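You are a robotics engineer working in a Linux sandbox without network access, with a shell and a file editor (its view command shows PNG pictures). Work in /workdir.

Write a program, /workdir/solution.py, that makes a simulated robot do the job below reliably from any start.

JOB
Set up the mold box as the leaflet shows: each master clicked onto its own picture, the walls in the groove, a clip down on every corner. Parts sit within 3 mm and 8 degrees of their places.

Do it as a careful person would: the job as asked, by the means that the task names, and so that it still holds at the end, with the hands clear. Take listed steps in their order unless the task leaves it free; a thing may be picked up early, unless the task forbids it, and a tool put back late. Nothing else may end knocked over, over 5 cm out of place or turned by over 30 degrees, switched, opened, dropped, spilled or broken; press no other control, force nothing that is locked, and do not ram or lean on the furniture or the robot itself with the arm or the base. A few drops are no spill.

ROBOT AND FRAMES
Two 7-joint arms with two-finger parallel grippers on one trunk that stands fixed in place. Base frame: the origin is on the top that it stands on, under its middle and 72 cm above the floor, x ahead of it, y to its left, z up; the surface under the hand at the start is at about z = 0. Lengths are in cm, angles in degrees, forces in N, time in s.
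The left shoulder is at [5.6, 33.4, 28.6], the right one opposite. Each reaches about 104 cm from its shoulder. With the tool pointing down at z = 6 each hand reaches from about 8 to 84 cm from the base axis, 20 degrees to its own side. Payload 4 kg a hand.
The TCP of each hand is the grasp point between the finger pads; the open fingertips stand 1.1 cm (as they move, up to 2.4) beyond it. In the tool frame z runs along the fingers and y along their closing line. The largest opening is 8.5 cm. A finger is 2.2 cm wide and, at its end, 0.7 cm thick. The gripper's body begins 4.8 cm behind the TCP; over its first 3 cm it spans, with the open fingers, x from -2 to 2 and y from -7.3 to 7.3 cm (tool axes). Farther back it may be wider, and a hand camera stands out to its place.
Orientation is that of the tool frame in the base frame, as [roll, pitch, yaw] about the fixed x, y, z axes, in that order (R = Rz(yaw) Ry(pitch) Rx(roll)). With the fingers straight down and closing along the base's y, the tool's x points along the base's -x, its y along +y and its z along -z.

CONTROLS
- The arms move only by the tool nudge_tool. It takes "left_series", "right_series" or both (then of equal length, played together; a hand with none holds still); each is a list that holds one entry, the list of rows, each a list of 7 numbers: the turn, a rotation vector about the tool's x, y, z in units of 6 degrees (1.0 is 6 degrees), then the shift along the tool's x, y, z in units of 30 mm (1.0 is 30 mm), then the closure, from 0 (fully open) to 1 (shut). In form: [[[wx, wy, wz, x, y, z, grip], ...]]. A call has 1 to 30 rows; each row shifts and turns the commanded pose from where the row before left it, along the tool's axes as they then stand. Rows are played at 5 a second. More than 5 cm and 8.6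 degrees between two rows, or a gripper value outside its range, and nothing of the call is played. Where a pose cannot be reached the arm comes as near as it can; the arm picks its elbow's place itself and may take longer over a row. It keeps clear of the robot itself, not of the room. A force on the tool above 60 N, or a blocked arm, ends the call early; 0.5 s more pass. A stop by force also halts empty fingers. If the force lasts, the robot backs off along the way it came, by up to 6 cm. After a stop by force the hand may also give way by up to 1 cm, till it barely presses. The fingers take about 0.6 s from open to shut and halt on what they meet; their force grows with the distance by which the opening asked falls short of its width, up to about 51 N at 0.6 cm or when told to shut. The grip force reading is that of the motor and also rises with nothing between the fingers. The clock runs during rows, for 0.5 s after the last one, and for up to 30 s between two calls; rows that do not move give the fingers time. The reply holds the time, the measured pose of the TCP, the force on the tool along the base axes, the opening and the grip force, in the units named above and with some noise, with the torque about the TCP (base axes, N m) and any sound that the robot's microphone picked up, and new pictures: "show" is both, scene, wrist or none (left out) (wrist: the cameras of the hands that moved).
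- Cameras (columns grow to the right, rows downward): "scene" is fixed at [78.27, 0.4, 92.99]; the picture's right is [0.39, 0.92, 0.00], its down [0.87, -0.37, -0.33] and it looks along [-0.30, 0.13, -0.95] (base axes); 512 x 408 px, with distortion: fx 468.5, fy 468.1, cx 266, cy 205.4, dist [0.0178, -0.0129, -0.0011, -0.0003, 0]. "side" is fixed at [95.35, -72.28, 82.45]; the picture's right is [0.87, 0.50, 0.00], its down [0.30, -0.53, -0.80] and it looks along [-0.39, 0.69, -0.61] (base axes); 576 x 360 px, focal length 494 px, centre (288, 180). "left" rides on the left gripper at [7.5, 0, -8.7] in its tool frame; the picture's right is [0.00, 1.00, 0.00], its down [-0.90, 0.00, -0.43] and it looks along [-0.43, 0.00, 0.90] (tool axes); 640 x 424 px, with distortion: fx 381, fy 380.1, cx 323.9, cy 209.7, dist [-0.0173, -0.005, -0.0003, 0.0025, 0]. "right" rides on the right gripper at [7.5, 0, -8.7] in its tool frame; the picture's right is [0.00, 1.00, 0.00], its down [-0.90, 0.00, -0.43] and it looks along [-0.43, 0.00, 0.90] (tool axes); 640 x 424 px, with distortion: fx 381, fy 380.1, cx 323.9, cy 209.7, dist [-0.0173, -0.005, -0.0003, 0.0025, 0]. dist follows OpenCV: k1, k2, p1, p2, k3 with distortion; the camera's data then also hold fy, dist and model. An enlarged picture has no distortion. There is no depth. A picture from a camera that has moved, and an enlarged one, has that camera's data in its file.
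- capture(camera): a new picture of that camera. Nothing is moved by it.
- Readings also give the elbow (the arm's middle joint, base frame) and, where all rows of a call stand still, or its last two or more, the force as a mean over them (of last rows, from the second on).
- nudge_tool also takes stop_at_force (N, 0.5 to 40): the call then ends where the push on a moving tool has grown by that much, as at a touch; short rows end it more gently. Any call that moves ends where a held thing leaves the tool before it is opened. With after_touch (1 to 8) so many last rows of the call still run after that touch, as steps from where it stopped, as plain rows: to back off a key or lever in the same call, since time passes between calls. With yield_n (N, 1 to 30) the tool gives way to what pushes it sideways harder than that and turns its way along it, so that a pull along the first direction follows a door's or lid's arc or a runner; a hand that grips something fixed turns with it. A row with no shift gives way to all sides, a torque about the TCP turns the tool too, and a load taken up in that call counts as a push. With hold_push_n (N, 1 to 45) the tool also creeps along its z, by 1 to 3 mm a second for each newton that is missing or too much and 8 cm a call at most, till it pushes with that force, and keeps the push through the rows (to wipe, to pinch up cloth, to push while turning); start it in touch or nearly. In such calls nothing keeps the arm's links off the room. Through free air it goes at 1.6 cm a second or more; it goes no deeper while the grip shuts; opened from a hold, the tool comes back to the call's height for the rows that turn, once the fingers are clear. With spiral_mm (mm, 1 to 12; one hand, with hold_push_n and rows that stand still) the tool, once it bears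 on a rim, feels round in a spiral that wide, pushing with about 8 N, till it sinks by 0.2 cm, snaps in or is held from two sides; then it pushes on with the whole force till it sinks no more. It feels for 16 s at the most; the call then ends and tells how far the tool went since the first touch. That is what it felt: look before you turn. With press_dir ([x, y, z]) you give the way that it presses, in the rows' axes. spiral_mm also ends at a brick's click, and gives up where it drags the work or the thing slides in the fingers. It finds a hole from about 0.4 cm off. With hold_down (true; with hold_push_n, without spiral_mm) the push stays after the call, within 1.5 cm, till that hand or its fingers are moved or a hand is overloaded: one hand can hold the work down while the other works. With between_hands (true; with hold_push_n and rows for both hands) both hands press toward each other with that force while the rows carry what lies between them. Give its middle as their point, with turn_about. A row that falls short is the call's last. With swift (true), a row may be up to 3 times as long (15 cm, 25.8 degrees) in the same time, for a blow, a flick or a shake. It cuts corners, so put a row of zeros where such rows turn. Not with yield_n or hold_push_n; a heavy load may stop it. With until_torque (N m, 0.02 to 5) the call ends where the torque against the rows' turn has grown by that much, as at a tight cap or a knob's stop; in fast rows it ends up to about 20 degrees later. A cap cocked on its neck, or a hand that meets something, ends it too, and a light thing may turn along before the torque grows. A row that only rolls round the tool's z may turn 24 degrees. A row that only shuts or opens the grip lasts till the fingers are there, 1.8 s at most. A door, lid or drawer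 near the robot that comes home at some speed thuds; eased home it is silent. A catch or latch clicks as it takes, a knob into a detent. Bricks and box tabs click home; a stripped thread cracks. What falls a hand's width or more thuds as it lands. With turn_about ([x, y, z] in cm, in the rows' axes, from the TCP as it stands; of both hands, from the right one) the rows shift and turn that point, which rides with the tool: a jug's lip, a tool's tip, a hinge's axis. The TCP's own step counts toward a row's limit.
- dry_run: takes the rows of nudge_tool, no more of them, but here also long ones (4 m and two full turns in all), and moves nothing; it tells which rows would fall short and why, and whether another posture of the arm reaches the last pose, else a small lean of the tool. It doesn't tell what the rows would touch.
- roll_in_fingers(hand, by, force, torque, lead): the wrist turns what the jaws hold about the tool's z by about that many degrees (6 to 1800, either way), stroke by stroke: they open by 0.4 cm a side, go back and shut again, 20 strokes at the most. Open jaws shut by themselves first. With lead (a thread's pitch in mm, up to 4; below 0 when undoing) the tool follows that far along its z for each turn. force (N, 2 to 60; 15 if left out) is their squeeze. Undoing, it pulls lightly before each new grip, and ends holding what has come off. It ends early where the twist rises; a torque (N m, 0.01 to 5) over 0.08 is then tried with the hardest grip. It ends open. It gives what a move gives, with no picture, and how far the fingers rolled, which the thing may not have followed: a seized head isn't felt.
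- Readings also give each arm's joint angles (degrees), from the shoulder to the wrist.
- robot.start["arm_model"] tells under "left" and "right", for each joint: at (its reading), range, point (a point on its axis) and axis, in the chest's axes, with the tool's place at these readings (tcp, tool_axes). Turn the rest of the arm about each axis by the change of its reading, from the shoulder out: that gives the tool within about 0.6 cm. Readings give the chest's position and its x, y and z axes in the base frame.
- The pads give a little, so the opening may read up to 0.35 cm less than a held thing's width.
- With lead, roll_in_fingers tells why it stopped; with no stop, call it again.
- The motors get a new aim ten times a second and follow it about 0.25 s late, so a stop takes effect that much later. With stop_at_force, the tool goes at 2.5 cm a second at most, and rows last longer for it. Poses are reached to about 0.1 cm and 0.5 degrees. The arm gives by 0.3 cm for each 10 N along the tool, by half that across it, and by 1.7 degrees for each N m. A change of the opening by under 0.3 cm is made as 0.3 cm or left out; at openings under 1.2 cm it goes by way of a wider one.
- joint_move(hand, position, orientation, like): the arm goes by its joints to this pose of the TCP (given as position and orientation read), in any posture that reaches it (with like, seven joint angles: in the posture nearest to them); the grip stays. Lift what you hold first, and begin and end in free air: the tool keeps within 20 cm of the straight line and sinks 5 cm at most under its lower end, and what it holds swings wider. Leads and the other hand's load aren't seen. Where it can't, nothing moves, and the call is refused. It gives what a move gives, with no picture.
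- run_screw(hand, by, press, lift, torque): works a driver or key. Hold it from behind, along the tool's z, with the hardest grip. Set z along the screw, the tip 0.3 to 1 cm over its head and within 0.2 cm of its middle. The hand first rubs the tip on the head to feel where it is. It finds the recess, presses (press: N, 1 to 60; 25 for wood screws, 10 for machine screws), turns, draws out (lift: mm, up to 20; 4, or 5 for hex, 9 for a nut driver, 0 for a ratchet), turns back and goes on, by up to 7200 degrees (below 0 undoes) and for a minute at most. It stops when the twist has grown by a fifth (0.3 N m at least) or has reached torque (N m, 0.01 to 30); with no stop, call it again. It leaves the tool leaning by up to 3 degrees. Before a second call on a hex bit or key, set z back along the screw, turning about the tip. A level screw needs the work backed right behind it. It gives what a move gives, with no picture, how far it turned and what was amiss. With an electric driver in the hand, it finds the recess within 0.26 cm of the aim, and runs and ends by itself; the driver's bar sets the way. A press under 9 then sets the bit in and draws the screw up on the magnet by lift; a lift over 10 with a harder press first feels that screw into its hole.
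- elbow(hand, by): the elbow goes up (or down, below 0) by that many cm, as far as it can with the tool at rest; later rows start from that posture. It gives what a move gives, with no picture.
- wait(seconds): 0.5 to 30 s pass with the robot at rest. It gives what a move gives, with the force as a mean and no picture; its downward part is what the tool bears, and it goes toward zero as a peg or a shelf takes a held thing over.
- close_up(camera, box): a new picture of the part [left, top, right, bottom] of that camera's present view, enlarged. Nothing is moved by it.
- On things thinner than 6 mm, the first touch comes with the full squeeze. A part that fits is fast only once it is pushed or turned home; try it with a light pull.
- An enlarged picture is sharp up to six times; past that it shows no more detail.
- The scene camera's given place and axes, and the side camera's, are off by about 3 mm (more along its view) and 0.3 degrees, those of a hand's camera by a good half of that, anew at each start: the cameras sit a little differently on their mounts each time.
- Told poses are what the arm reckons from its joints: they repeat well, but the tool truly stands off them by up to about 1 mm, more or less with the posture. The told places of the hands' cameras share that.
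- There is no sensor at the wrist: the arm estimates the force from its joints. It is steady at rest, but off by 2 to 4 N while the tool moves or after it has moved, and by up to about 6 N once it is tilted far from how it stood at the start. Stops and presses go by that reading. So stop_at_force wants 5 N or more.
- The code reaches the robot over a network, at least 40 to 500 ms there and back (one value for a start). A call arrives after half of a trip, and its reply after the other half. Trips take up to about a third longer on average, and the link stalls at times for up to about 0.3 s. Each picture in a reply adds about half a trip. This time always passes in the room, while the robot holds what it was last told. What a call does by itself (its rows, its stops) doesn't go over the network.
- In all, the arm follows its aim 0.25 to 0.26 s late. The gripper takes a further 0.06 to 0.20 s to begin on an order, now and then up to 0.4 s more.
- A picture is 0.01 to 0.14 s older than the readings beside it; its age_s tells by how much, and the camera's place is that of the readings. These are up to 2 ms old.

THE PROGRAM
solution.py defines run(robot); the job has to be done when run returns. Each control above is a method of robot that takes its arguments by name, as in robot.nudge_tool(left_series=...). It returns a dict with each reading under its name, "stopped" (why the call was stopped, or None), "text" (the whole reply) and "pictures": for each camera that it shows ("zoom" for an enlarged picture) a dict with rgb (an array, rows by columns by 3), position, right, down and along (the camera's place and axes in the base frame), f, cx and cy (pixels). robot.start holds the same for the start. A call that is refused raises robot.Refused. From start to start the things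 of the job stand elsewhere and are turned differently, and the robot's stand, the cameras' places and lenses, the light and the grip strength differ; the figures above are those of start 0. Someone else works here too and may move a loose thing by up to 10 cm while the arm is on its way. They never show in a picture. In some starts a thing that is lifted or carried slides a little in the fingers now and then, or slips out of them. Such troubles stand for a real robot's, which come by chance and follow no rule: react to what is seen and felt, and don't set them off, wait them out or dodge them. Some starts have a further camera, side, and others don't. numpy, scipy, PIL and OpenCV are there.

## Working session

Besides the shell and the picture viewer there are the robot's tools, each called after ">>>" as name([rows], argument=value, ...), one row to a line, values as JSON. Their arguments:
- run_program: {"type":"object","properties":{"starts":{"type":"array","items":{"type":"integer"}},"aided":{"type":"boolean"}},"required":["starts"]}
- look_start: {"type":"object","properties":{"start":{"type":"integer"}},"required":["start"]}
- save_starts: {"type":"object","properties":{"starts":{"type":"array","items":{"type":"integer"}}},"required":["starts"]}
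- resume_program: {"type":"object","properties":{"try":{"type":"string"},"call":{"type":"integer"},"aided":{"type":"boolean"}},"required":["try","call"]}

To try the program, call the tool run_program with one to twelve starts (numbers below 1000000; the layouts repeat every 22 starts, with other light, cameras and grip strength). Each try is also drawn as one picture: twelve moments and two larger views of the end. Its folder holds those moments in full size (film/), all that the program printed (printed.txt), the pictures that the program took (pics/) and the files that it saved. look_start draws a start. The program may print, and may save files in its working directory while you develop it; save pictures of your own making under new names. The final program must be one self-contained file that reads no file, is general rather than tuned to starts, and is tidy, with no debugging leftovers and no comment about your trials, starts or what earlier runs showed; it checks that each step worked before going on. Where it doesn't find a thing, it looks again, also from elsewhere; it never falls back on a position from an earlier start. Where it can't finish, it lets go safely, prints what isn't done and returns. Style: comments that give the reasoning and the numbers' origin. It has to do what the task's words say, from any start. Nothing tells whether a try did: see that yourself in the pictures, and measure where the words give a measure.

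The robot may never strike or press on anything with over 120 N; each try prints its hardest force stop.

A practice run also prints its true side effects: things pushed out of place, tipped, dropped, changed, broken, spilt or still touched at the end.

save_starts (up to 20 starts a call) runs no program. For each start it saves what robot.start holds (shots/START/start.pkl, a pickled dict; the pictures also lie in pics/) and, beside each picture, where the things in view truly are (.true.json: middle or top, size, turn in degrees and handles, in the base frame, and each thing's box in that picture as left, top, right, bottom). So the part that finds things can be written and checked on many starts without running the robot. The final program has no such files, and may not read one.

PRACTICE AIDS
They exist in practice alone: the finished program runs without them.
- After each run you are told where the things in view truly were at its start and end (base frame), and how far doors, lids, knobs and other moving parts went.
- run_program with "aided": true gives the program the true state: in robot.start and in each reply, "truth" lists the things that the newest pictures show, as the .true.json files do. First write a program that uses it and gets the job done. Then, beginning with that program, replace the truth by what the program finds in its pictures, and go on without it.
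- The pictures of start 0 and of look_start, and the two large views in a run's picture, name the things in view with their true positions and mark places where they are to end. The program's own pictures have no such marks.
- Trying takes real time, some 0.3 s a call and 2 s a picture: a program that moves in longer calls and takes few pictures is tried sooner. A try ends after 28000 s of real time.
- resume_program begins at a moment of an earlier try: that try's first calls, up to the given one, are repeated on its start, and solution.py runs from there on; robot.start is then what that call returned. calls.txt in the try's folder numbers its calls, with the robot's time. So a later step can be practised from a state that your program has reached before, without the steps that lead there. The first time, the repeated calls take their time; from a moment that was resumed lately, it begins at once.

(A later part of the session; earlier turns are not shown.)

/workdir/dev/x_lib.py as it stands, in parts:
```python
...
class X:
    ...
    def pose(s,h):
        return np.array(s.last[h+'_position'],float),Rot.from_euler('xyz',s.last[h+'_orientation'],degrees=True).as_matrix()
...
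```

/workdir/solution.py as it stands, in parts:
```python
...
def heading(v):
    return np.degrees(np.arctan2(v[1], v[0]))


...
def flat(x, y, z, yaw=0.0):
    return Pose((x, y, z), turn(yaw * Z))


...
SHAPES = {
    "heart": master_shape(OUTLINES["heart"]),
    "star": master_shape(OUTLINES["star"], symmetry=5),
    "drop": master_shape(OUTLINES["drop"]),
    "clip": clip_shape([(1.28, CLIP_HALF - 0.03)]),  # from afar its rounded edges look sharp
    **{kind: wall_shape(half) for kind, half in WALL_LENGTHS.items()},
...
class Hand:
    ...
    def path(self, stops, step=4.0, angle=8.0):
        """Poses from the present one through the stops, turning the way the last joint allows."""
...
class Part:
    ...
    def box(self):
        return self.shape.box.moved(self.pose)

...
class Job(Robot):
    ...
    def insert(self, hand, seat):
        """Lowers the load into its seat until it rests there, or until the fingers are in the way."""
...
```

>>> run_program(starts=[5016,5017,5018,5019,5020,5021,5022,5023,5024,5025,5026,5027])

```text
start 5016: the program ran to its end; ended at 1355 s after 666 calls; force stops 0; side effects: none; picture: runs/037_start5016/film.png
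truly, at the start (base frame, cm): long wall middle [50.5, -9.0, 3.4], turned 90.0 degrees; long wall middle [43.5, -9.0, 3.4], turned 90.0 degrees; short wall middle [44.0, 25.5, 3.4], turned 180.0 degrees; short wall middle [44.0, 32.5, 3.4], turned 180.0 degrees; corner clip middle [40.8, 3.2, 1.8], turned -119.0 degrees; corner clip middle [35.4, 35.5, 1.8], turned 131.0 degrees; corner clip middle [36.8, 22.5, 1.8], turned -164.0 degrees; corner clip middle [43.3, 38.3, 1.8], turned 18.0 degrees; heart master middle [35.3, 5.6, 1.6], turned 82.0 degrees; star master middle [58.8, -10.9, 1.6], turned 63.0 degrees; drop master middle [33.7, -6.6, 1.6], turned -120.0 degrees; mold box leaflet middle [17.4, 5.3, 13.3], turned 94.0 degrees; mold base plate middle [50.0, 10.0, 2.0], turned 90.0 degrees; mold kit board middle [49.0, 10.0, 1.2], turned 90.0 degrees
truly, at the end (base frame, cm): long wall middle [46.1, 9.9, 4.0], turned 90.0 degrees; long wall middle [54.6, 10.0, 4.0], turned 90.0 degrees; short wall middle [50.3, 3.9, 4.0], turned -179.0 degrees; short wall middle [50.3, 15.9, 4.0], turned 1.0 degrees; corner clip middle [46.1, 15.9, 6.2], turned -179.0 degrees; corner clip middle [54.5, 16.0, 6.2], turned -89.0 degrees; corner clip middle [54.6, 3.9, 6.2], turned -90.0 degrees; corner clip middle [46.1, 3.9, 6.2], turned 0.0 degrees; heart master middle [50.5, 6.3, 3.0], turned 91.0 degrees; star master middle [50.2, 10.0, 3.0], turned 91.0 degrees; drop master middle [50.2, 13.7, 3.0], turned 90.0 degrees
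Setback: the star slipped out of the fingers
Setback: the star has turned in the fingers
Setback: the star has turned in the fingers
Setback: the long wall slipped out of the fingers
Setback: the short wall slipped out of the fingers
Setback: the short wall had to be slid into the open

start 5017: the program ran to its end; ended at 737 s after 466 calls; force stops 0; side effects: none; picture: runs/037_start5017/film.png
truly, at the start (base frame, cm): long wall middle [50.5, -9.0, 3.4], turned 90.0 degrees; long wall middle [43.5, -9.0, 3.4], turned 90.0 degrees; short wall middle [44.0, 25.5, 3.4], turned -180.0 degrees; short wall middle [44.0, 32.5, 3.4], turned -180.0 degrees; corner clip middle [37.1, 16.1, 1.8], turned -34.0 degrees; corner clip middle [56.3, 37.4, 1.8], turned 81.0 degrees; corner clip middle [56.6, 22.8, 1.8], turned 50.0 degrees; corner clip middle [38.7, 20.8, 1.8], turned 15.0 degrees; heart master middle [66.0, 4.5, 1.1], turned -79.0 degrees; star master middle [62.2, -5.3, 1.6], turned -55.0 degrees; drop master middle [67.0, -18.9, 0.6], turned -85.0 degrees; mold base plate middle [50.0, 10.0, 2.0], turned 90.0 degrees; mold kit board middle [49.0, 10.0, 1.2], turned 90.0 degrees; mold box leaflet middle [19.4, 4.2, 13.3], turned 86.0 degrees
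truly, at the end (base frame, cm): long wall middle [45.8, 9.8, 4.0], turned 91.0 degrees; long wall middle [54.3, 9.9, 4.0], turned 91.0 degrees; short wall middle [50.1, 3.8, 4.0], turned -179.0 degrees; short wall middle [49.9, 15.8, 4.0], turned -180.0 degrees; corner clip middle [54.3, 3.8, 6.2], turned -89.0 degrees; corner clip middle [45.8, 3.8, 6.2], turned 0.0 degrees; corner clip middle [45.7, 15.8, 6.2], turned 0.0 degrees; corner clip middle [54.2, 15.8, 6.2], turned 1.0 degrees; heart master middle [50.1, 6.1, 3.0], turned 91.0 degrees; star master middle [49.9, 9.8, 3.0], turned 90.0 degrees; drop master middle [49.9, 13.5, 3.0], turned 91.0 degrees
Setback: the star has moved

start 5018: the program ran to its end; ended at 1031 s after 673 calls; force stops 0; side effects: none; picture: runs/037_start5018/film.png
truly, at the start (base frame, cm): long wall middle [50.5, -19.0, 3.4], turned 90.0 degrees; long wall middle [43.5, -19.0, 3.4], turned 90.0 degrees; short wall middle [44.0, 15.5, 3.4], turned -180.0 degrees; short wall middle [44.0, 22.5, 3.4], turned -180.0 degrees; corner clip middle [41.1, 2.2, 1.8], turned -118.0 degrees; corner clip middle [68.0, 22.0, 0.8], turned 46.0 degrees; corner clip middle [35.0, -7.9, 1.8], turned 85.0 degrees; corner clip middle [63.2, 26.7, 1.8], turned 83.0 degrees; heart master middle [63.9, -26.4, 1.6], turned 72.0 degrees; star master middle [37.9, -12.5, 1.6], turned -101.0 degrees; drop master middle [67.2, 1.6, 0.6], turned -154.0 degrees; mold base plate middle [50.0, 0.0, 2.0], turned 90.0 degrees; mold kit board middle [49.0, 0.0, 1.2], turned 90.0 degrees; mold box leaflet middle [19.5, 5.5, 13.3], turned 93.0 degrees
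truly, at the end (base frame, cm): long wall middle [45.8, -0.1, 4.0], turned -87.0 degrees; long wall middle [54.3, 0.3, 4.0], turned 93.0 degrees; short wall middle [50.3, -5.9, 4.0], turned -177.0 degrees; short wall middle [49.8, 6.1, 4.0], turned -177.0 degrees; corner clip middle [54.1, 6.3, 6.2], turned -88.0 degrees; corner clip middle [54.6, -5.7, 6.2], turned -87.0 degrees; corner clip middle [45.5, 5.9, 6.2], turned 3.0 degrees; corner clip middle [46.0, -6.1, 6.2], turned 92.0 degrees; heart master middle [50.3, -3.6, 3.0], turned 92.0 degrees; star master middle [49.9, 0.1, 3.0], turned 92.0 degrees; drop master middle [49.8, 3.8, 3.0], turned 95.0 degrees
Setback: the long wall slipped out of the fingers
Setback: the long wall has turned in the fingers
Setback: the long wall isn't where it was
Setback: the long wall has turned in the fingers
Setback: the long wall has moved

start 5019: the program ran to its end; ended at 829 s after 542 calls; force stops 0; side effects: none; picture: runs/037_start5019/film.png
truly, at the start (base frame, cm): long wall middle [50.5, -19.0, 3.4], turned 90.0 degrees; long wall middle [43.5, -19.0, 3.4], turned 90.0 degrees; short wall middle [44.0, 15.5, 3.4], turned -180.0 degrees; short wall middle [44.0, 22.5, 3.4], turned -180.0 degrees; corner clip middle [34.7, 4.4, 1.8], turned 95.0 degrees; corner clip middle [64.5, -3.2, 1.8], turned -63.0 degrees; corner clip middle [66.7, 21.9, 0.8], turned 173.0 degrees; corner clip middle [34.5, 9.4, 1.8], turned -77.0 degrees; heart master middle [54.7, -22.9, 1.6], turned -162.0 degrees; star master middle [57.5, -16.2, 1.6], turned 22.0 degrees; drop master middle [64.2, 2.6, 1.6], turned -104.0 degrees; mold base plate middle [50.0, 0.0, 2.0], turned 90.0 degrees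; mold kit board middle [49.0, 0.0, 1.2], turned 90.0 degrees; mold box leaflet middle [18.0, 2.3, 13.3], turned 87.0 degrees
truly, at the end (base frame, cm): long wall middle [54.5, -0.5, 4.0], turned 91.0 degrees; long wall middle [46.0, -0.7, 4.0], turned 91.0 degrees; short wall middle [50.4, -6.6, 4.0], turned -179.0 degrees; short wall middle [50.1, 5.4, 4.0], turned -179.0 degrees; corner clip middle [45.9, 5.4, 6.2], turned -179.0 degrees; corner clip middle [54.7, -6.5, 6.2], turned -89.0 degrees; corner clip middle [46.1, -6.6, 6.2], turned -179.0 degrees; corner clip middle [54.4, 5.5, 6.2], turned -178.0 degrees; heart master middle [50.5, -4.3, 3.0], turned 90.0 degrees; star master middle [50.1, -0.6, 3.0], turned 91.0 degrees; drop master middle [50.2, 3.1, 3.0], turned 91.0 degrees
Setback: the star has moved
Setback: the clip slipped out of the fingers
Setback: the clip slipped out of the fingers

start 5020: the program ran to its end; ended at 836 s after 488 calls; force stops 0; side effects: none; picture: runs/037_start5020/film.png
truly, at the start (base frame, cm): long wall middle [50.5, -9.0, 3.4], turned 90.0 degrees; long wall middle [43.5, -9.0, 3.4], turned 90.0 degrees; short wall middle [44.0, 25.5, 3.4], turned -180.0 degrees; short wall middle [44.0, 32.5, 3.4], turned -180.0 degrees; corner clip middle [55.1, 22.4, 1.8], turned -85.0 degrees; corner clip middle [36.6, 20.0, 1.8], turned 16.0 degrees; corner clip middle [66.8, 6.9, 1.3], turned -36.0 degrees; corner clip middle [64.2, 17.2, 1.8], turned 151.0 degrees; heart master middle [34.3, -10.6, 1.6], turned -59.0 degrees; star master middle [41.2, 5.3, 1.6], turned 104.0 degrees; drop master middle [39.9, -9.0, 1.6], turned 88.0 degrees; mold base plate middle [50.0, 10.0,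 2.0], turned 90.0 degrees; mold kit board middle [49.0, 10.0, 1.2], turned 90.0 degrees; mold box leaflet middle [16.4, 2.7, 13.3], turned 89.0 degrees
truly, at the end (base frame, cm): long wall middle [45.6, 10.1, 4.0], turned 91.0 degrees; long wall middle [54.1, 10.3, 4.0], turned 91.0 degrees; short wall middle [49.9, 4.1, 4.0], turned -179.0 degrees; short wall middle [49.7, 16.2, 4.0], turned -179.0 degrees; corner clip middle [45.4, 16.1, 6.2], turned -89.0 degrees; corner clip middle [54.2, 4.1, 6.2], turned 1.0 degrees; corner clip middle [53.9, 16.3, 6.2], turned -179.0 degrees; corner clip middle [45.7, 4.0, 6.2], turned 180.0 degrees; heart master middle [50.0, 6.5, 3.0], turned 91.0 degrees; star master middle [49.7, 10.2, 3.0], turned 91.0 degrees; drop master middle [49.7, 13.9, 3.0], turned 91.0 degrees
Setback: the clip has moved

start 5021: the program ran to its end; ended at 758 s after 463 calls; force stops 0; side effects: none; picture: runs/037_start5021/film.png
truly, at the start (base frame, cm): long wall middle [50.5, -9.0, 3.4], turned 90.0 degrees; long wall middle [43.5, -9.0, 3.4], turned 90.0 degrees; short wall middle [44.0, 25.5, 3.4], turned -180.0 degrees; short wall middle [44.0, 32.5, 3.4], turned -180.0 degrees; corner clip middle [46.2, 22.1, 1.8], turned -172.0 degrees; corner clip middle [53.6, 32.2, 1.8], turned -120.0 degrees; corner clip middle [53.4, 21.7, 1.8], turned -125.0 degrees; corner clip middle [66.9, 34.3, 1.3], turned -74.0 degrees; heart master middle [65.7, -17.3, 1.2], turned -176.0 degrees; star master middle [66.7, 20.7, 0.6], turned 138.0 degrees; drop master middle [41.4, 2.8, 1.6], turned 24.0 degrees; mold box leaflet middle [21.0, -0.1, 13.3], turned 89.0 degrees; mold base plate middle [50.0, 10.0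, 2.0], turned 90.0 degrees; mold kit board middle [49.0, 10.0, 1.2], turned 90.0 degrees
truly, at the end (base frame, cm): long wall middle [45.3, 9.9, 4.0], turned 92.0 degrees; long wall middle [53.7, 10.1, 4.0], turned 92.0 degrees; short wall middle [49.7, 4.0, 4.0], turned -178.0 degrees; short wall middle [49.3, 16.0, 4.0], turned -179.0 degrees; corner clip middle [53.9, 4.1, 6.2], turned -88.0 degrees; corner clip middle [45.0, 15.9, 6.2], turned -178.0 degrees; corner clip middle [45.4, 3.9, 6.2], turned 1.0 degrees; corner clip middle [53.5, 16.0, 6.2], turned -179.0 degrees; heart master middle [49.7, 6.3, 3.0], turned 91.0 degrees; star master middle [49.4, 10.0, 3.0], turned 92.0 degrees; drop master middle [49.3, 13.7, 3.0], turned 91.0 degrees

start 5022: the program ran to its end; ended at 776 s after 466 calls; force stops 0; side effects: none; picture: runs/037_start5022/film.png
truly, at the start (base frame, cm): long wall middle [29.3, -13.8, 3.4], turned 45.0 degrees; long wall middle [24.4, -8.8, 3.4], turned 45.0 degrees; short wall middle [49.1, 15.2, 3.4], turned 135.0 degrees; short wall middle [54.1, 20.2, 3.4], turned 135.0 degrees; corner clip middle [55.6, 14.1, 1.8], turned -56.0 degrees; corner clip middle [53.8, 5.7, 1.8], turned -172.0 degrees; corner clip middle [27.9, 5.2, 1.8], turned -7.0 degrees; corner clip middle [67.7, 16.9, 1.8], turned -117.0 degrees; heart master middle [50.2, -14.8, 1.0], turned -1.0 degrees; star master middle [39.9, 19.1, 1.6], turned -85.0 degrees; drop master middle [18.2, -8.4, 1.6], turned -123.0 degrees; mold base plate middle [42.4, 0.0, 2.0], turned 45.0 degrees; mold box leaflet middle [19.7, 22.0, 13.3], turned 42.0 degrees; mold kit board middle [41.7, 0.7, 1.2], turned 45.0 degrees
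truly, at the end (base frame, cm): long wall middle [45.6, -3.0, 4.0], turned 45.0 degrees; long wall middle [39.5, 3.1, 4.0], turned 45.0 degrees; short wall middle [38.3, -4.2, 4.0], turned 135.0 degrees; short wall middle [46.8, 4.3, 4.0], turned 135.0 degrees; corner clip middle [43.8, 7.3, 6.2], turned 134.0 degrees; corner clip middle [35.3, -1.2, 6.2], turned 135.0 degrees; corner clip middle [41.3, -7.3, 6.2], turned 45.0 degrees; corner clip middle [49.8, 1.2, 6.2], turned -135.0 degrees; heart master middle [40.0, -2.7, 3.0], turned 45.0 degrees; star master middle [42.4, 0.1, 3.0], turned 45.0 degrees; drop master middle [45.1, 2.7, 3.0], turned 45.0 degrees; mold box leaflet middle [19.7, 22.0, 13.3], turned 42.0 degrees
Setback: the star has moved

start 5023: the program ran to its end; ended at 731 s after 429 calls; force stops 0; side effects: none; picture: runs/037_start5023/film.png
truly, at the start (base frame, cm): long wall middle [50.5, -9.0, 3.4], turned 90.0 degrees; long wall middle [43.5, -9.0, 3.4], turned 90.0 degrees; short wall middle [44.0, 25.5, 3.4], turned -180.0 degrees; short wall middle [44.0, 32.5, 3.4], turned -180.0 degrees; corner clip middle [66.3, 28.9, 1.3], turned 72.0 degrees; corner clip middle [41.2, 29.1, 1.8], turned 93.0 degrees; corner clip middle [36.8, 27.4, 1.8], turned -125.0 degrees; corner clip middle [36.0, 16.9, 1.8], turned -172.0 degrees; heart master middle [37.5, -6.2, 1.6], turned 115.0 degrees; star master middle [64.9, -3.1, 1.6], turned -163.0 degrees; drop master middle [63.7, 5.0, 1.6], turned -144.0 degrees; mold base plate middle [50.0, 10.0, 2.0], turned 90.0 degrees; mold kit board middle [49.0, 10.0, 1.2], turned 90.0 degrees; mold box leaflet middle [17.0, 4.8, 13.3], turned 88.0 degrees
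truly, at the end (base frame, cm): long wall middle [46.4, 9.9, 4.0], turned 92.0 degrees; long wall middle [54.9, 10.2, 4.0], turned 92.0 degrees; short wall middle [50.8, 4.0, 4.0], turned -178.0 degrees; short wall middle [50.4, 16.0, 4.0], turned -178.0 degrees; corner clip middle [54.6, 16.1, 6.2], turned 2.0 degrees; corner clip middle [55.1, 4.2, 6.2], turned 92.0 degrees; corner clip middle [46.6, 3.9, 6.2], turned -178.0 degrees; corner clip middle [46.1, 15.9, 6.2], turned 1.0 degrees; heart master middle [50.8, 6.3, 3.0], turned 92.0 degrees; star master middle [50.5, 10.0, 3.0], turned 92.0 degrees; drop master middle [50.4, 13.7, 3.0], turned 92.0 degrees

start 5024: the program ran to its end; ended at 689 s after 437 calls; force stops 0; side effects: none; picture: runs/037_start5024/film.png
truly, at the start (base frame, cm): long wall middle [50.5, -19.0, 3.4], turned 90.0 degrees; long wall middle [43.5, -19.0, 3.4], turned 90.0 degrees; short wall middle [44.0, 15.5, 3.4], turned -180.0 degrees; short wall middle [44.0, 22.5, 3.4], turned -180.0 degrees; corner clip middle [57.6, 26.7, 1.8], turned 86.0 degrees; corner clip middle [35.5, 13.2, 1.8], turned -167.0 degrees; corner clip middle [37.9, 0.2, 1.8], turned 59.0 degrees; corner clip middle [55.7, 12.5, 1.8], turned -3.0 degrees; heart master middle [35.7, -21.4, 1.6], turned 159.0 degrees; star master middle [66.9, 17.4, 0.6], turned -95.0 degrees; drop master middle [64.8, -4.8, 1.6], turned 15.0 degrees; mold base plate middle [50.0, 0.0, 2.0], turned 90.0 degrees; mold box leaflet middle [20.1, 6.3, 13.3], turned 93.0 degrees; mold kit board middle [49.0, 0.0, 1.2], turned 90.0 degrees
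truly, at the end (base frame, cm): long wall middle [54.3, 0.0, 4.0], turned 90.0 degrees; long wall middle [45.8, -0.1, 4.0], turned 91.0 degrees; short wall middle [50.0, -6.0, 4.0], turned -180.0 degrees; short wall middle [49.9, 5.9, 4.0], turned -179.0 degrees; corner clip middle [45.7, 5.9, 6.2], turned 91.0 degrees; corner clip middle [54.3, -6.0, 6.2], turned -89.0 degrees; corner clip middle [45.8, -6.1, 6.2], turned -180.0 degrees; corner clip middle [54.3, 5.9, 6.2], turned -89.0 degrees; heart master middle [50.1, -3.8, 3.0], turned 91.0 degrees; star master middle [49.9, -0.1, 3.0], turned 90.0 degrees; drop master middle [49.9, 3.6, 3.0], turned 90.0 degrees
Setback: the star has moved

start 5025: the program ran to its end; ended at 795 s after 534 calls; force stops 0; side effects: none; picture: runs/037_start5025/film.png
truly, at the start (base frame, cm): long wall middle [50.5, -19.0, 3.4], turned 90.0 degrees; long wall middle [43.5, -19.0, 3.4], turned 90.0 degrees; short wall middle [44.0, 15.5, 3.4], turned -180.0 degrees; short wall middle [44.0, 22.5, 3.4], turned -180.0 degrees; corner clip middle [64.4, 6.3, 1.8], turned -90.0 degrees; corner clip middle [58.6, 12.9, 1.8], turned 138.0 degrees; corner clip middle [47.1, -10.9, 1.8], turned -16.0 degrees; corner clip middle [41.3, 0.4, 1.8], turned 67.0 degrees; heart master middle [63.3, -8.2, 1.6], turned 2.0 degrees; star master middle [38.6, -26.7, 1.6], turned 77.0 degrees; drop master middle [35.1, -4.0, 1.6], turned -122.0 degrees; mold box leaflet middle [17.0, 2.7, 13.3], turned 91.0 degrees; mold base plate middle [50.0, 0.0, 2.0], turned 90.0 degrees; mold kit board middle [49.0, 0.0, 1.2], turned 90.0 degrees
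truly, at the end (base frame, cm): long wall middle [54.2, 0.0, 4.0], turned 90.0 degrees; long wall middle [45.7, 0.0, 4.0], turned 90.0 degrees; short wall middle [49.9, -6.0, 4.0], turned -180.0 degrees; short wall middle [49.8, 6.0, 4.0], turned -180.0 degrees; corner clip middle [54.2, 6.0, 6.2], turned 180.0 degrees; corner clip middle [45.6, -6.0, 6.2], turned 180.0 degrees; corner clip middle [54.2, -6.0, 6.2], turned 0.0 degrees; corner clip middle [45.6, 5.9, 6.2], turned 0.0 degrees; heart master middle [50.0, -3.7, 3.0], turned 90.0 degrees; star master middle [49.8, 0.0, 3.0], turned 90.0 degrees; drop master middle [49.9, 3.7, 3.0], turned 90.0 degrees
Setback: the hands find no way to meet
Setback: the short wall slipped out of the fingers
Setback: the clip isn't where it was

start 5026: the program ran to its end; ended at 853 s after 494 calls; force stops 0; side effects: none; picture: runs/037_start5026/film.png
truly, at the start (base frame, cm): long wall middle [50.5, -29.0, 3.4], turned 90.0 degrees; long wall middle [43.5, -29.0, 3.4], turned 90.0 degrees; short wall middle [44.0, 5.5, 3.4], turned -180.0 degrees; short wall middle [44.0, 12.5, 3.4], turned -180.0 degrees; corner clip middle [62.4, 19.1, 1.8], turned -141.0 degrees; corner clip middle [39.5, -5.3, 1.8], turned -163.0 degrees; corner clip middle [66.7, 6.2, 1.3], turned 82.0 degrees; corner clip middle [59.8, 11.3, 1.8], turned -49.0 degrees; heart master middle [66.1, -23.7, 1.1], turned 112.0 degrees; star master middle [63.8, -5.0, 1.6], turned -162.0 degrees; drop master middle [37.5, -24.3, 1.6], turned 32.0 degrees; mold base plate middle [50.0, -10.0, 2.0], turned 90.0 degrees; mold kit board middle [49.0, -10.0, 1.2], turned 90.0 degrees; mold box leaflet middle [17.8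, 0.7, 13.3], turned 94.0 degrees
truly, at the end (base frame, cm): long wall middle [54.3, -9.9, 4.0], turned 90.0 degrees; long wall middle [45.8, -9.9, 4.0], turned 90.0 degrees; short wall middle [50.0, -15.9, 4.0], turned -180.0 degrees; short wall middle [50.1, -3.9, 4.0], turned -180.0 degrees; corner clip middle [54.4, -15.8, 6.2], turned -89.0 degrees; corner clip middle [45.8, -3.9, 6.2], turned -90.0 degrees; corner clip middle [54.4, -3.9, 6.2], turned 90.0 degrees; corner clip middle [45.8, -15.9, 6.2], turned -91.0 degrees; heart master middle [50.2, -13.6, 3.0], turned 90.0 degrees; star master middle [49.9, -9.9, 3.0], turned 90.0 degrees; drop master middle [50.0, -6.2, 3.0], turned 90.0 degrees

start 5027: the program ran to its end; ended at 911 s after 540 calls; force stops 0; side effects: none; picture: runs/037_start5027/film.png
truly, at the start (base frame, cm): long wall middle [50.5, -24.0, 3.4], turned 90.0 degrees; long wall middle [43.5, -24.0, 3.4], turned 90.0 degrees; short wall middle [44.0, 10.5, 3.4], turned -180.0 degrees; short wall middle [44.0, 17.5, 3.4], turned -180.0 degrees; corner clip middle [64.0, 4.7, 1.8], turned -103.0 degrees; corner clip middle [41.7, 21.4, 1.8], turned -56.0 degrees; corner clip middle [37.6, 2.5, 1.8], turned -114.0 degrees; corner clip middle [35.6, 11.0, 1.8], turned 175.0 degrees; heart master middle [55.6, -33.2, 1.6], turned -123.0 degrees; star master middle [66.8, 13.1, 0.6], turned 18.0 degrees; drop master middle [40.2, -30.1, 1.6], turned 140.0 degrees; mold box leaflet middle [20.2, 3.4, 13.3], turned 91.0 degrees; mold base plate middle [50.0, -5.0, 2.0], turned 90.0 degrees; mold kit board middle [49.0, -5.0, 1.2], turned 90.0 degrees
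truly, at the end (base frame, cm): long wall middle [54.2, -4.7, 4.0], turned 90.0 degrees; long wall middle [45.7, -4.7, 4.0], turned 90.0 degrees; short wall middle [49.9, -10.7, 4.0], turned 180.0 degrees; short wall middle [50.0, 1.3, 4.0], turned 180.0 degrees; corner clip middle [54.2, 1.3, 6.2], turned -1.0 degrees; corner clip middle [54.1, -10.7, 6.2], turned 179.0 degrees; corner clip middle [45.7, 1.4, 6.2], turned 0.0 degrees; corner clip middle [45.6, -10.7, 6.2], turned 89.0 degrees; heart master middle [50.0, -8.4, 3.0], turned 90.0 degrees; star master middle [49.8, -4.7, 3.0], turned 89.0 degrees; drop master middle [49.9, -1.0, 3.0], turned 89.0 degrees
Setback: the star slipped out of the fingers
```

```bash
cd /workdir && md5sum solution.py /tmp/solution_v037.py runs/037_start5016/solution.py; ls runs/037_start5018 runs/037_start5018/film; ls dev/meas*.py; sed -n 1,40p dev/meas3.py; grep -n "PEG_X =\|GROOVE_X, GROOVE_Y =\|^GROOVE\|^def heart_outline\|^def star_outline\|^def drop_outline" solution.py; cat runs/037_start50*/printed.txt | sort | uniq -c | sort -rn
```

```text
c2fae3630c550921bb22f39eac21085c  solution.py
c2fae3630c550921bb22f39eac21085c  /tmp/solution_v037.py
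c2fae3630c550921bb22f39eac21085c  runs/037_start5016/solution.py
runs/037_start5018:
calls.txt
film
film.png
pics
printed.txt
solution.py

runs/037_start5018/film:
00_0s.png
01_46s.png
02_82s.png
03_133s.png
04_191s.png
05_264s.png
06_369s.png
07_512s.png
08_617s.png
09_766s.png
10_896s.png
11_1031s.png
dev/meas.py
dev/meas2.py
dev/meas3.py
from meas import *
import pickle
x,=pickle.load(open('dev/cal7.pkl','rb')); E=Rot.from_rotvec(x[:3]).as_matrix()
def cv(f):
    v=V(load(f)); v.c=v.c+v.A.T@x[3:6]; v.A=E.T@v.A; return v
def rectify(v,c,z,yaw=90,half=2,s=120):
    g=np.arange(-half,half,1/s)+.5/s; X,Y=np.meshgrid(g,-g); a=np.radians(yaw)
    Pw=np.stack([c[0]+X*np.cos(a)-Y*np.sin(a),c[1]+X*np.sin(a)+Y*np.cos(a),0*X+z],-1); u=v.proj(Pw).astype(np.float32)
    im=cv2.remap(v.rgb,u[...,0],u[...,1],cv2.INTER_CUBIC)[:,:,::-1].copy()
    return im
def outline(im,s=120,half=2):
    hsv=cv2.cvtColor(im,cv2.COLOR_BGR2HSV); m=(hsv[...,1]>55).astype(np.uint8)
    cs,_=cv2.findContours(m,cv2.RETR_EXTERNAL,cv2.CHAIN_APPROX_NONE); c=max(cs,key=cv2.contourArea)
    p=cv2.approxPolyDP(c,2.0,True)[:,0]; c=c[:,0]
    f=lambda p:np.c_[(p[:,0]+.5)/s-half,half-(p[:,1]+.5)/s]
    return f(p),f(c)
if __name__=='__main__':
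    ims=[]
    for f,dy in (('009',-3.7),('010',0),('011',3.7)):
        im=rectify(cv(f'runs/005_start2/pics/{f}_zoom.png'),[50.03,.06+dy],2.4); ims.append(im); p,c=outline(im); print(np.round(p,2).tolist(),c.min(0),c.max(0))
    ims.append(rectify(cv('runs/005_start2/pics/010_zoom.png'),[50.03,.06],2.9))
    for f,c,z,yaw in (('007_start2/pics/044',[63.9,-26.4],2.1,72),('007_start2/pics/030',[37.9,-12.5],2.1,-101),('005_start2/pics/003',[67.2,1.6],1.1,-154),('005_start2/pics/014',[41.1,2.2],2.6,-118)):
        im=rectify(cv(f'runs/{f}_zoom.png'),c,z,yaw); ims.append(im); p,c=outline(im); print(np.round(p,2).tolist(),c.min(0),c.max(0))
    for im in ims:
        for k in range(0,480,60): im[k,::3]=0; im[::3,k]=0
    cv2.imwrite('view/a.png',np.vstack([np.hstack(ims[:4]),np.hstack(ims[4:])]))
141:GROOVE_X, GROOVE_Y = 6.0, 4.25  # the groove's middle lines
142:GROOVE_HALF, GROOVE_DEPTH = 0.27, 0.8
143:PEG_X = {"heart": -3.7, "star": 0.0, "drop": 3.7}
161:def heart_outline():
166:def star_outline():
171:def drop_outline():
      4 Setback: the star has moved
      2 Setback: the star slipped out of the fingers
      2 Setback: the star has turned in the fingers
      2 Setback: the short wall slipped out of the fingers
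      2 Setback: the long wall slipped out of the fingers
      2 Setback: the long wall has turned in the fingers
      2 Setback: the clip slipped out of the fingers
      1 Setback: the short wall had to be slid into the open
      1 Setback: the long wall isn't where it was
      1 Setback: the long wall has moved
      1 Setback: the hands find no way to meet
      1 Setback: the clip isn't where it was
      1 Setback: the clip has moved
```

View /workdir/runs/037_start5018/film.png

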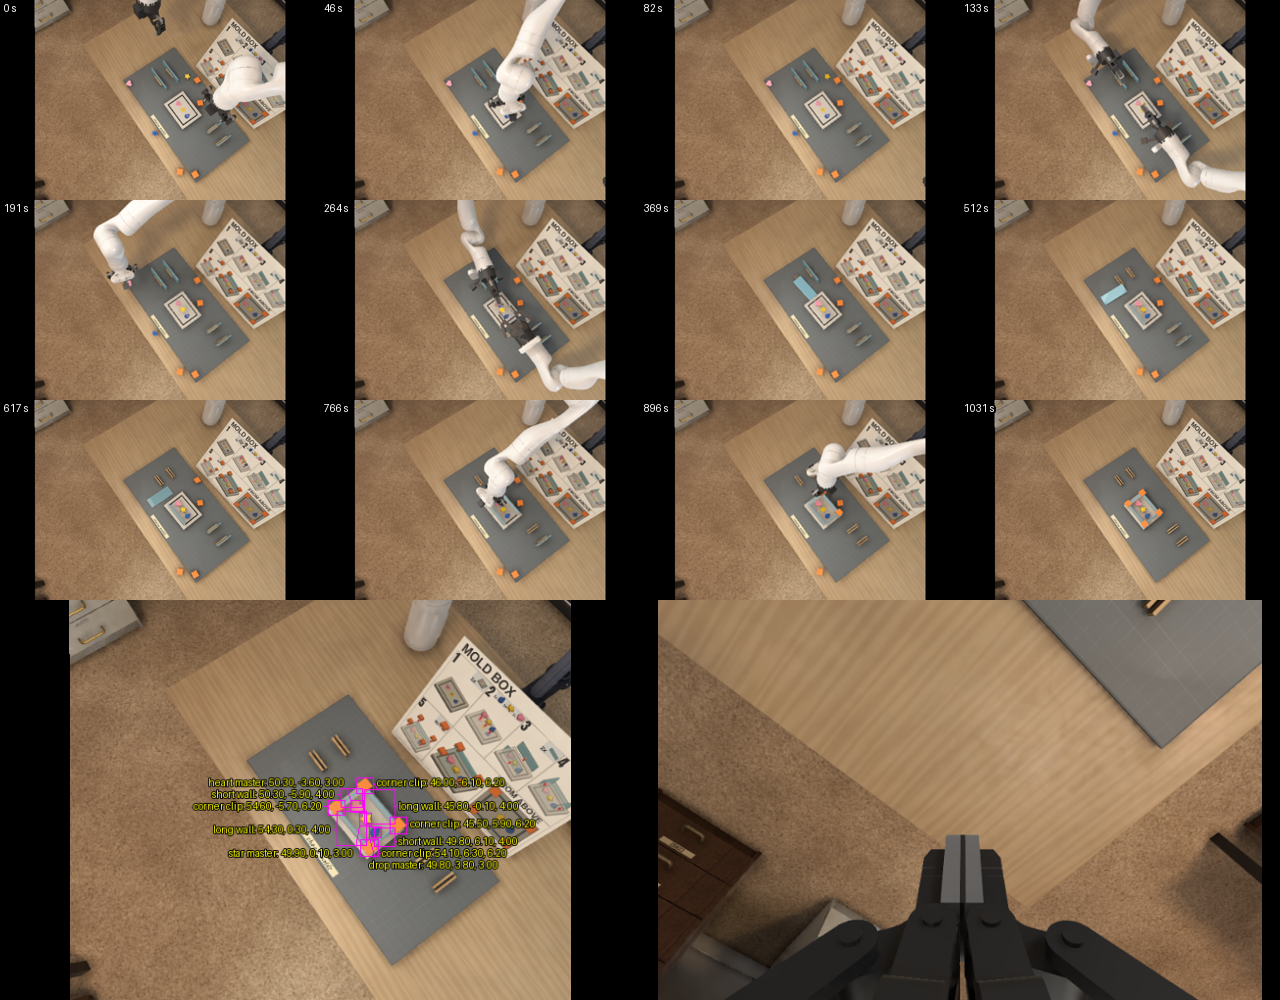

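```bash
cd /workdir && cat > dev/score.py <<'EOF'
"""End states as run_program told them (x y z turn; 2 long, 2 short, 4 clips, heart, star, drop) against the seats."""
import sys, numpy as np
sys.path.insert(0, '.')
import solution as S
from scipy.optimize import least_squares
kinds = ['long wall'] * 2 + ['short wall'] * 2 + ['clip'] * 4 + ['heart', 'star', 'drop']
for line in open(sys.argv[1]):
    name, *v = line.split(); v = np.array(v, float).reshape(11, 4)
    def errors(x):
        plate = S.flat(x[0], x[1], S.PLATE_TOP, x[2]); out = []
        for kind, row in zip(kinds, v):
            seats = [plate @ seat for k, seat in S.SEATS if k == kind]
            seat = min(seats, key=lambda s: np.linalg.norm(s.p - row[:3]))
            period = 90 if kind == 'clip' else 180 if 'wall' in kind else 360
            out.append([*(row[:3] - seat(S.SHAPES[kind].box.pose.p)), (row[3] - S.heading(seat.R[:, 0]) + period / 2) % period - period / 2])
        return np.array(out)
    x = least_squares(lambda x: errors(x)[:, :2].ravel(), [*v[:4, :2].mean(0), v[9, 3]]).x
    e = errors(x)
    print(name, 'worst offset %.1f mm, height %.1f mm, turn %.1f deg' % (10 * np.linalg.norm(e[:, :3], axis=1).max(), 10 * abs(e[:, 2]).max(), abs(e[:, 3]).max()))
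EOF
cat > /tmp/end037.txt <<'EOF'
5016 46.1 9.9 4.0 90 54.6 10.0 4.0 90 50.3 3.9 4.0 -179 50.3 15.9 4.0 1 46.1 15.9 6.2 -179 54.5 16.0 6.2 -89 54.6 3.9 6.2 -90 46.1 3.9 6.2 0 50.5 6.3 3.0 91 50.2 10.0 3.0 91 50.2 13.7 3.0 90
5017 45.8 9.8 4.0 91 54.3 9.9 4.0 91 50.1 3.8 4.0 -179 49.9 15.8 4.0 -180 54.3 3.8 6.2 -89 45.8 3.8 6.2 0 45.7 15.8 6.2 0 54.2 15.8 6.2 1 50.1 6.1 3.0 91 49.9 9.8 3.0 90 49.9 13.5 3.0 91
5018 45.8 -0.1 4.0 -87 54.3 0.3 4.0 93 50.3 -5.9 4.0 -177 49.8 6.1 4.0 -177 54.1 6.3 6.2 -88 54.6 -5.7 6.2 -87 45.5 5.9 6.2 3 46.0 -6.1 6.2 92 50.3 -3.6 3.0 92 49.9 0.1 3.0 92 49.8 3.8 3.0 95
5019 54.5 -0.5 4.0 91 46.0 -0.7 4.0 91 50.4 -6.6 4.0 -179 50.1 5.4 4.0 -179 45.9 5.4 6.2 -179 54.7 -6.5 6.2 -89 46.1 -6.6 6.2 -179 54.4 5.5 6.2 -178 50.5 -4.3 3.0 90 50.1 -0.6 3.0 91 50.2 3.1 3.0 91
5020 45.6 10.1 4.0 91 54.1 10.3 4.0 91 49.9 4.1 4.0 -179 49.7 16.2 4.0 -179 45.4 16.1 6.2 -89 54.2 4.1 6.2 1 53.9 16.3 6.2 -179 45.7 4.0 6.2 180 50.0 6.5 3.0 91 49.7 10.2 3.0 91 49.7 13.9 3.0 91
5021 45.3 9.9 4.0 92 53.7 10.1 4.0 92 49.7 4.0 4.0 -178 49.3 16.0 4.0 -179 53.9 4.1 6.2 -88 45.0 15.9 6.2 -178 45.4 3.9 6.2 1 53.5 16.0 6.2 -179 49.7 6.3 3.0 91 49.4 10.0 3.0 92 49.3 13.7 3.0 91
5022 45.6 -3.0 4.0 45 39.5 3.1 4.0 45 38.3 -4.2 4.0 135 46.8 4.3 4.0 135 43.8 7.3 6.2 134 35.3 -1.2 6.2 135 41.3 -7.3 6.2 45 49.8 1.2 6.2 -135 40.0 -2.7 3.0 45 42.4 0.1 3.0 45 45.1 2.7 3.0 45
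5023 46.4 9.9 4.0 92 54.9 10.2 4.0 92 50.8 4.0 4.0 -178 50.4 16.0 4.0 -178 54.6 16.1 6.2 2 55.1 4.2 6.2 92 46.6 3.9 6.2 -178 46.1 15.9 6.2 1 50.8 6.3 3.0 92 50.5 10.0 3.0 92 50.4 13.7 3.0 92
5024 54.3 0.0 4.0 90 45.8 -0.1 4.0 91 50.0 -6.0 4.0 -180 49.9 5.9 4.0 -179 45.7 5.9 6.2 91 54.3 -6.0 6.2 -89 45.8 -6.1 6.2 -180 54.3 5.9 6.2 -89 50.1 -3.8 3.0 91 49.9 -0.1 3.0 90 49.9 3.6 3.0 90
5025 54.2 0.0 4.0 90 45.7 0.0 4.0 90 49.9 -6.0 4.0 -180 49.8 6.0 4.0 -180 54.2 6.0 6.2 180 45.6 -6.0 6.2 180 54.2 -6.0 6.2 0 45.6 5.9 6.2 0 50.0 -3.7 3.0 90 49.8 0.0 3.0 90 49.9 3.7 3.0 90
5026 54.3 -9.9 4.0 90 45.8 -9.9 4.0 90 50.0 -15.9 4.0 -180 50.1 -3.9 4.0 -180 54.4 -15.8 6.2 -89 45.8 -3.9 6.2 -90 54.4 -3.9 6.2 90 45.8 -15.9 6.2 -91 50.2 -13.6 3.0 90 49.9 -9.9 3.0 90 50.0 -6.2 3.0 90
5027 54.2 -4.7 4.0 90 45.7 -4.7 4.0 90 49.9 -10.7 4.0 180 50.0 1.3 4.0 180 54.2 1.3 6.2 -1 54.1 -10.7 6.2 179 45.7 1.4 6.2 0 45.6 -10.7 6.2 89 50.0 -8.4 3.0 90 49.8 -4.7 3.0 89 49.9 -1.0 3.0 89
EOF
PYTHONDONTWRITEBYTECODE=1 python dev/score.py /tmp/end037.txt
```

```text
5016 worst offset 1.0 mm, height 0.5 mm, turn 0.7 deg
5017 worst offset 0.7 mm, height 0.5 mm, turn 0.5 deg
5018 worst offset 0.7 mm, height 0.5 mm, turn 2.5 deg
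5019 worst offset 0.9 mm, height 0.5 mm, turn 1.2 deg
5020 worst offset 1.6 mm, height 0.5 mm, turn 1.2 deg
5021 worst offset 1.3 mm, height 0.5 mm, turn 0.7 deg
5022 worst offset 0.9 mm, height 0.5 mm, turn 0.9 deg
5023 worst offset 0.8 mm, height 0.5 mm, turn 1.1 deg
5024 worst offset 1.0 mm, height 0.5 mm, turn 0.6 deg
5025 worst offset 1.0 mm, height 0.5 mm, turn 0.1 deg
5026 worst offset 1.2 mm, height 0.5 mm, turn 1.0 deg
5027 worst offset 0.7 mm, height 0.5 mm, turn 0.6 deg
```

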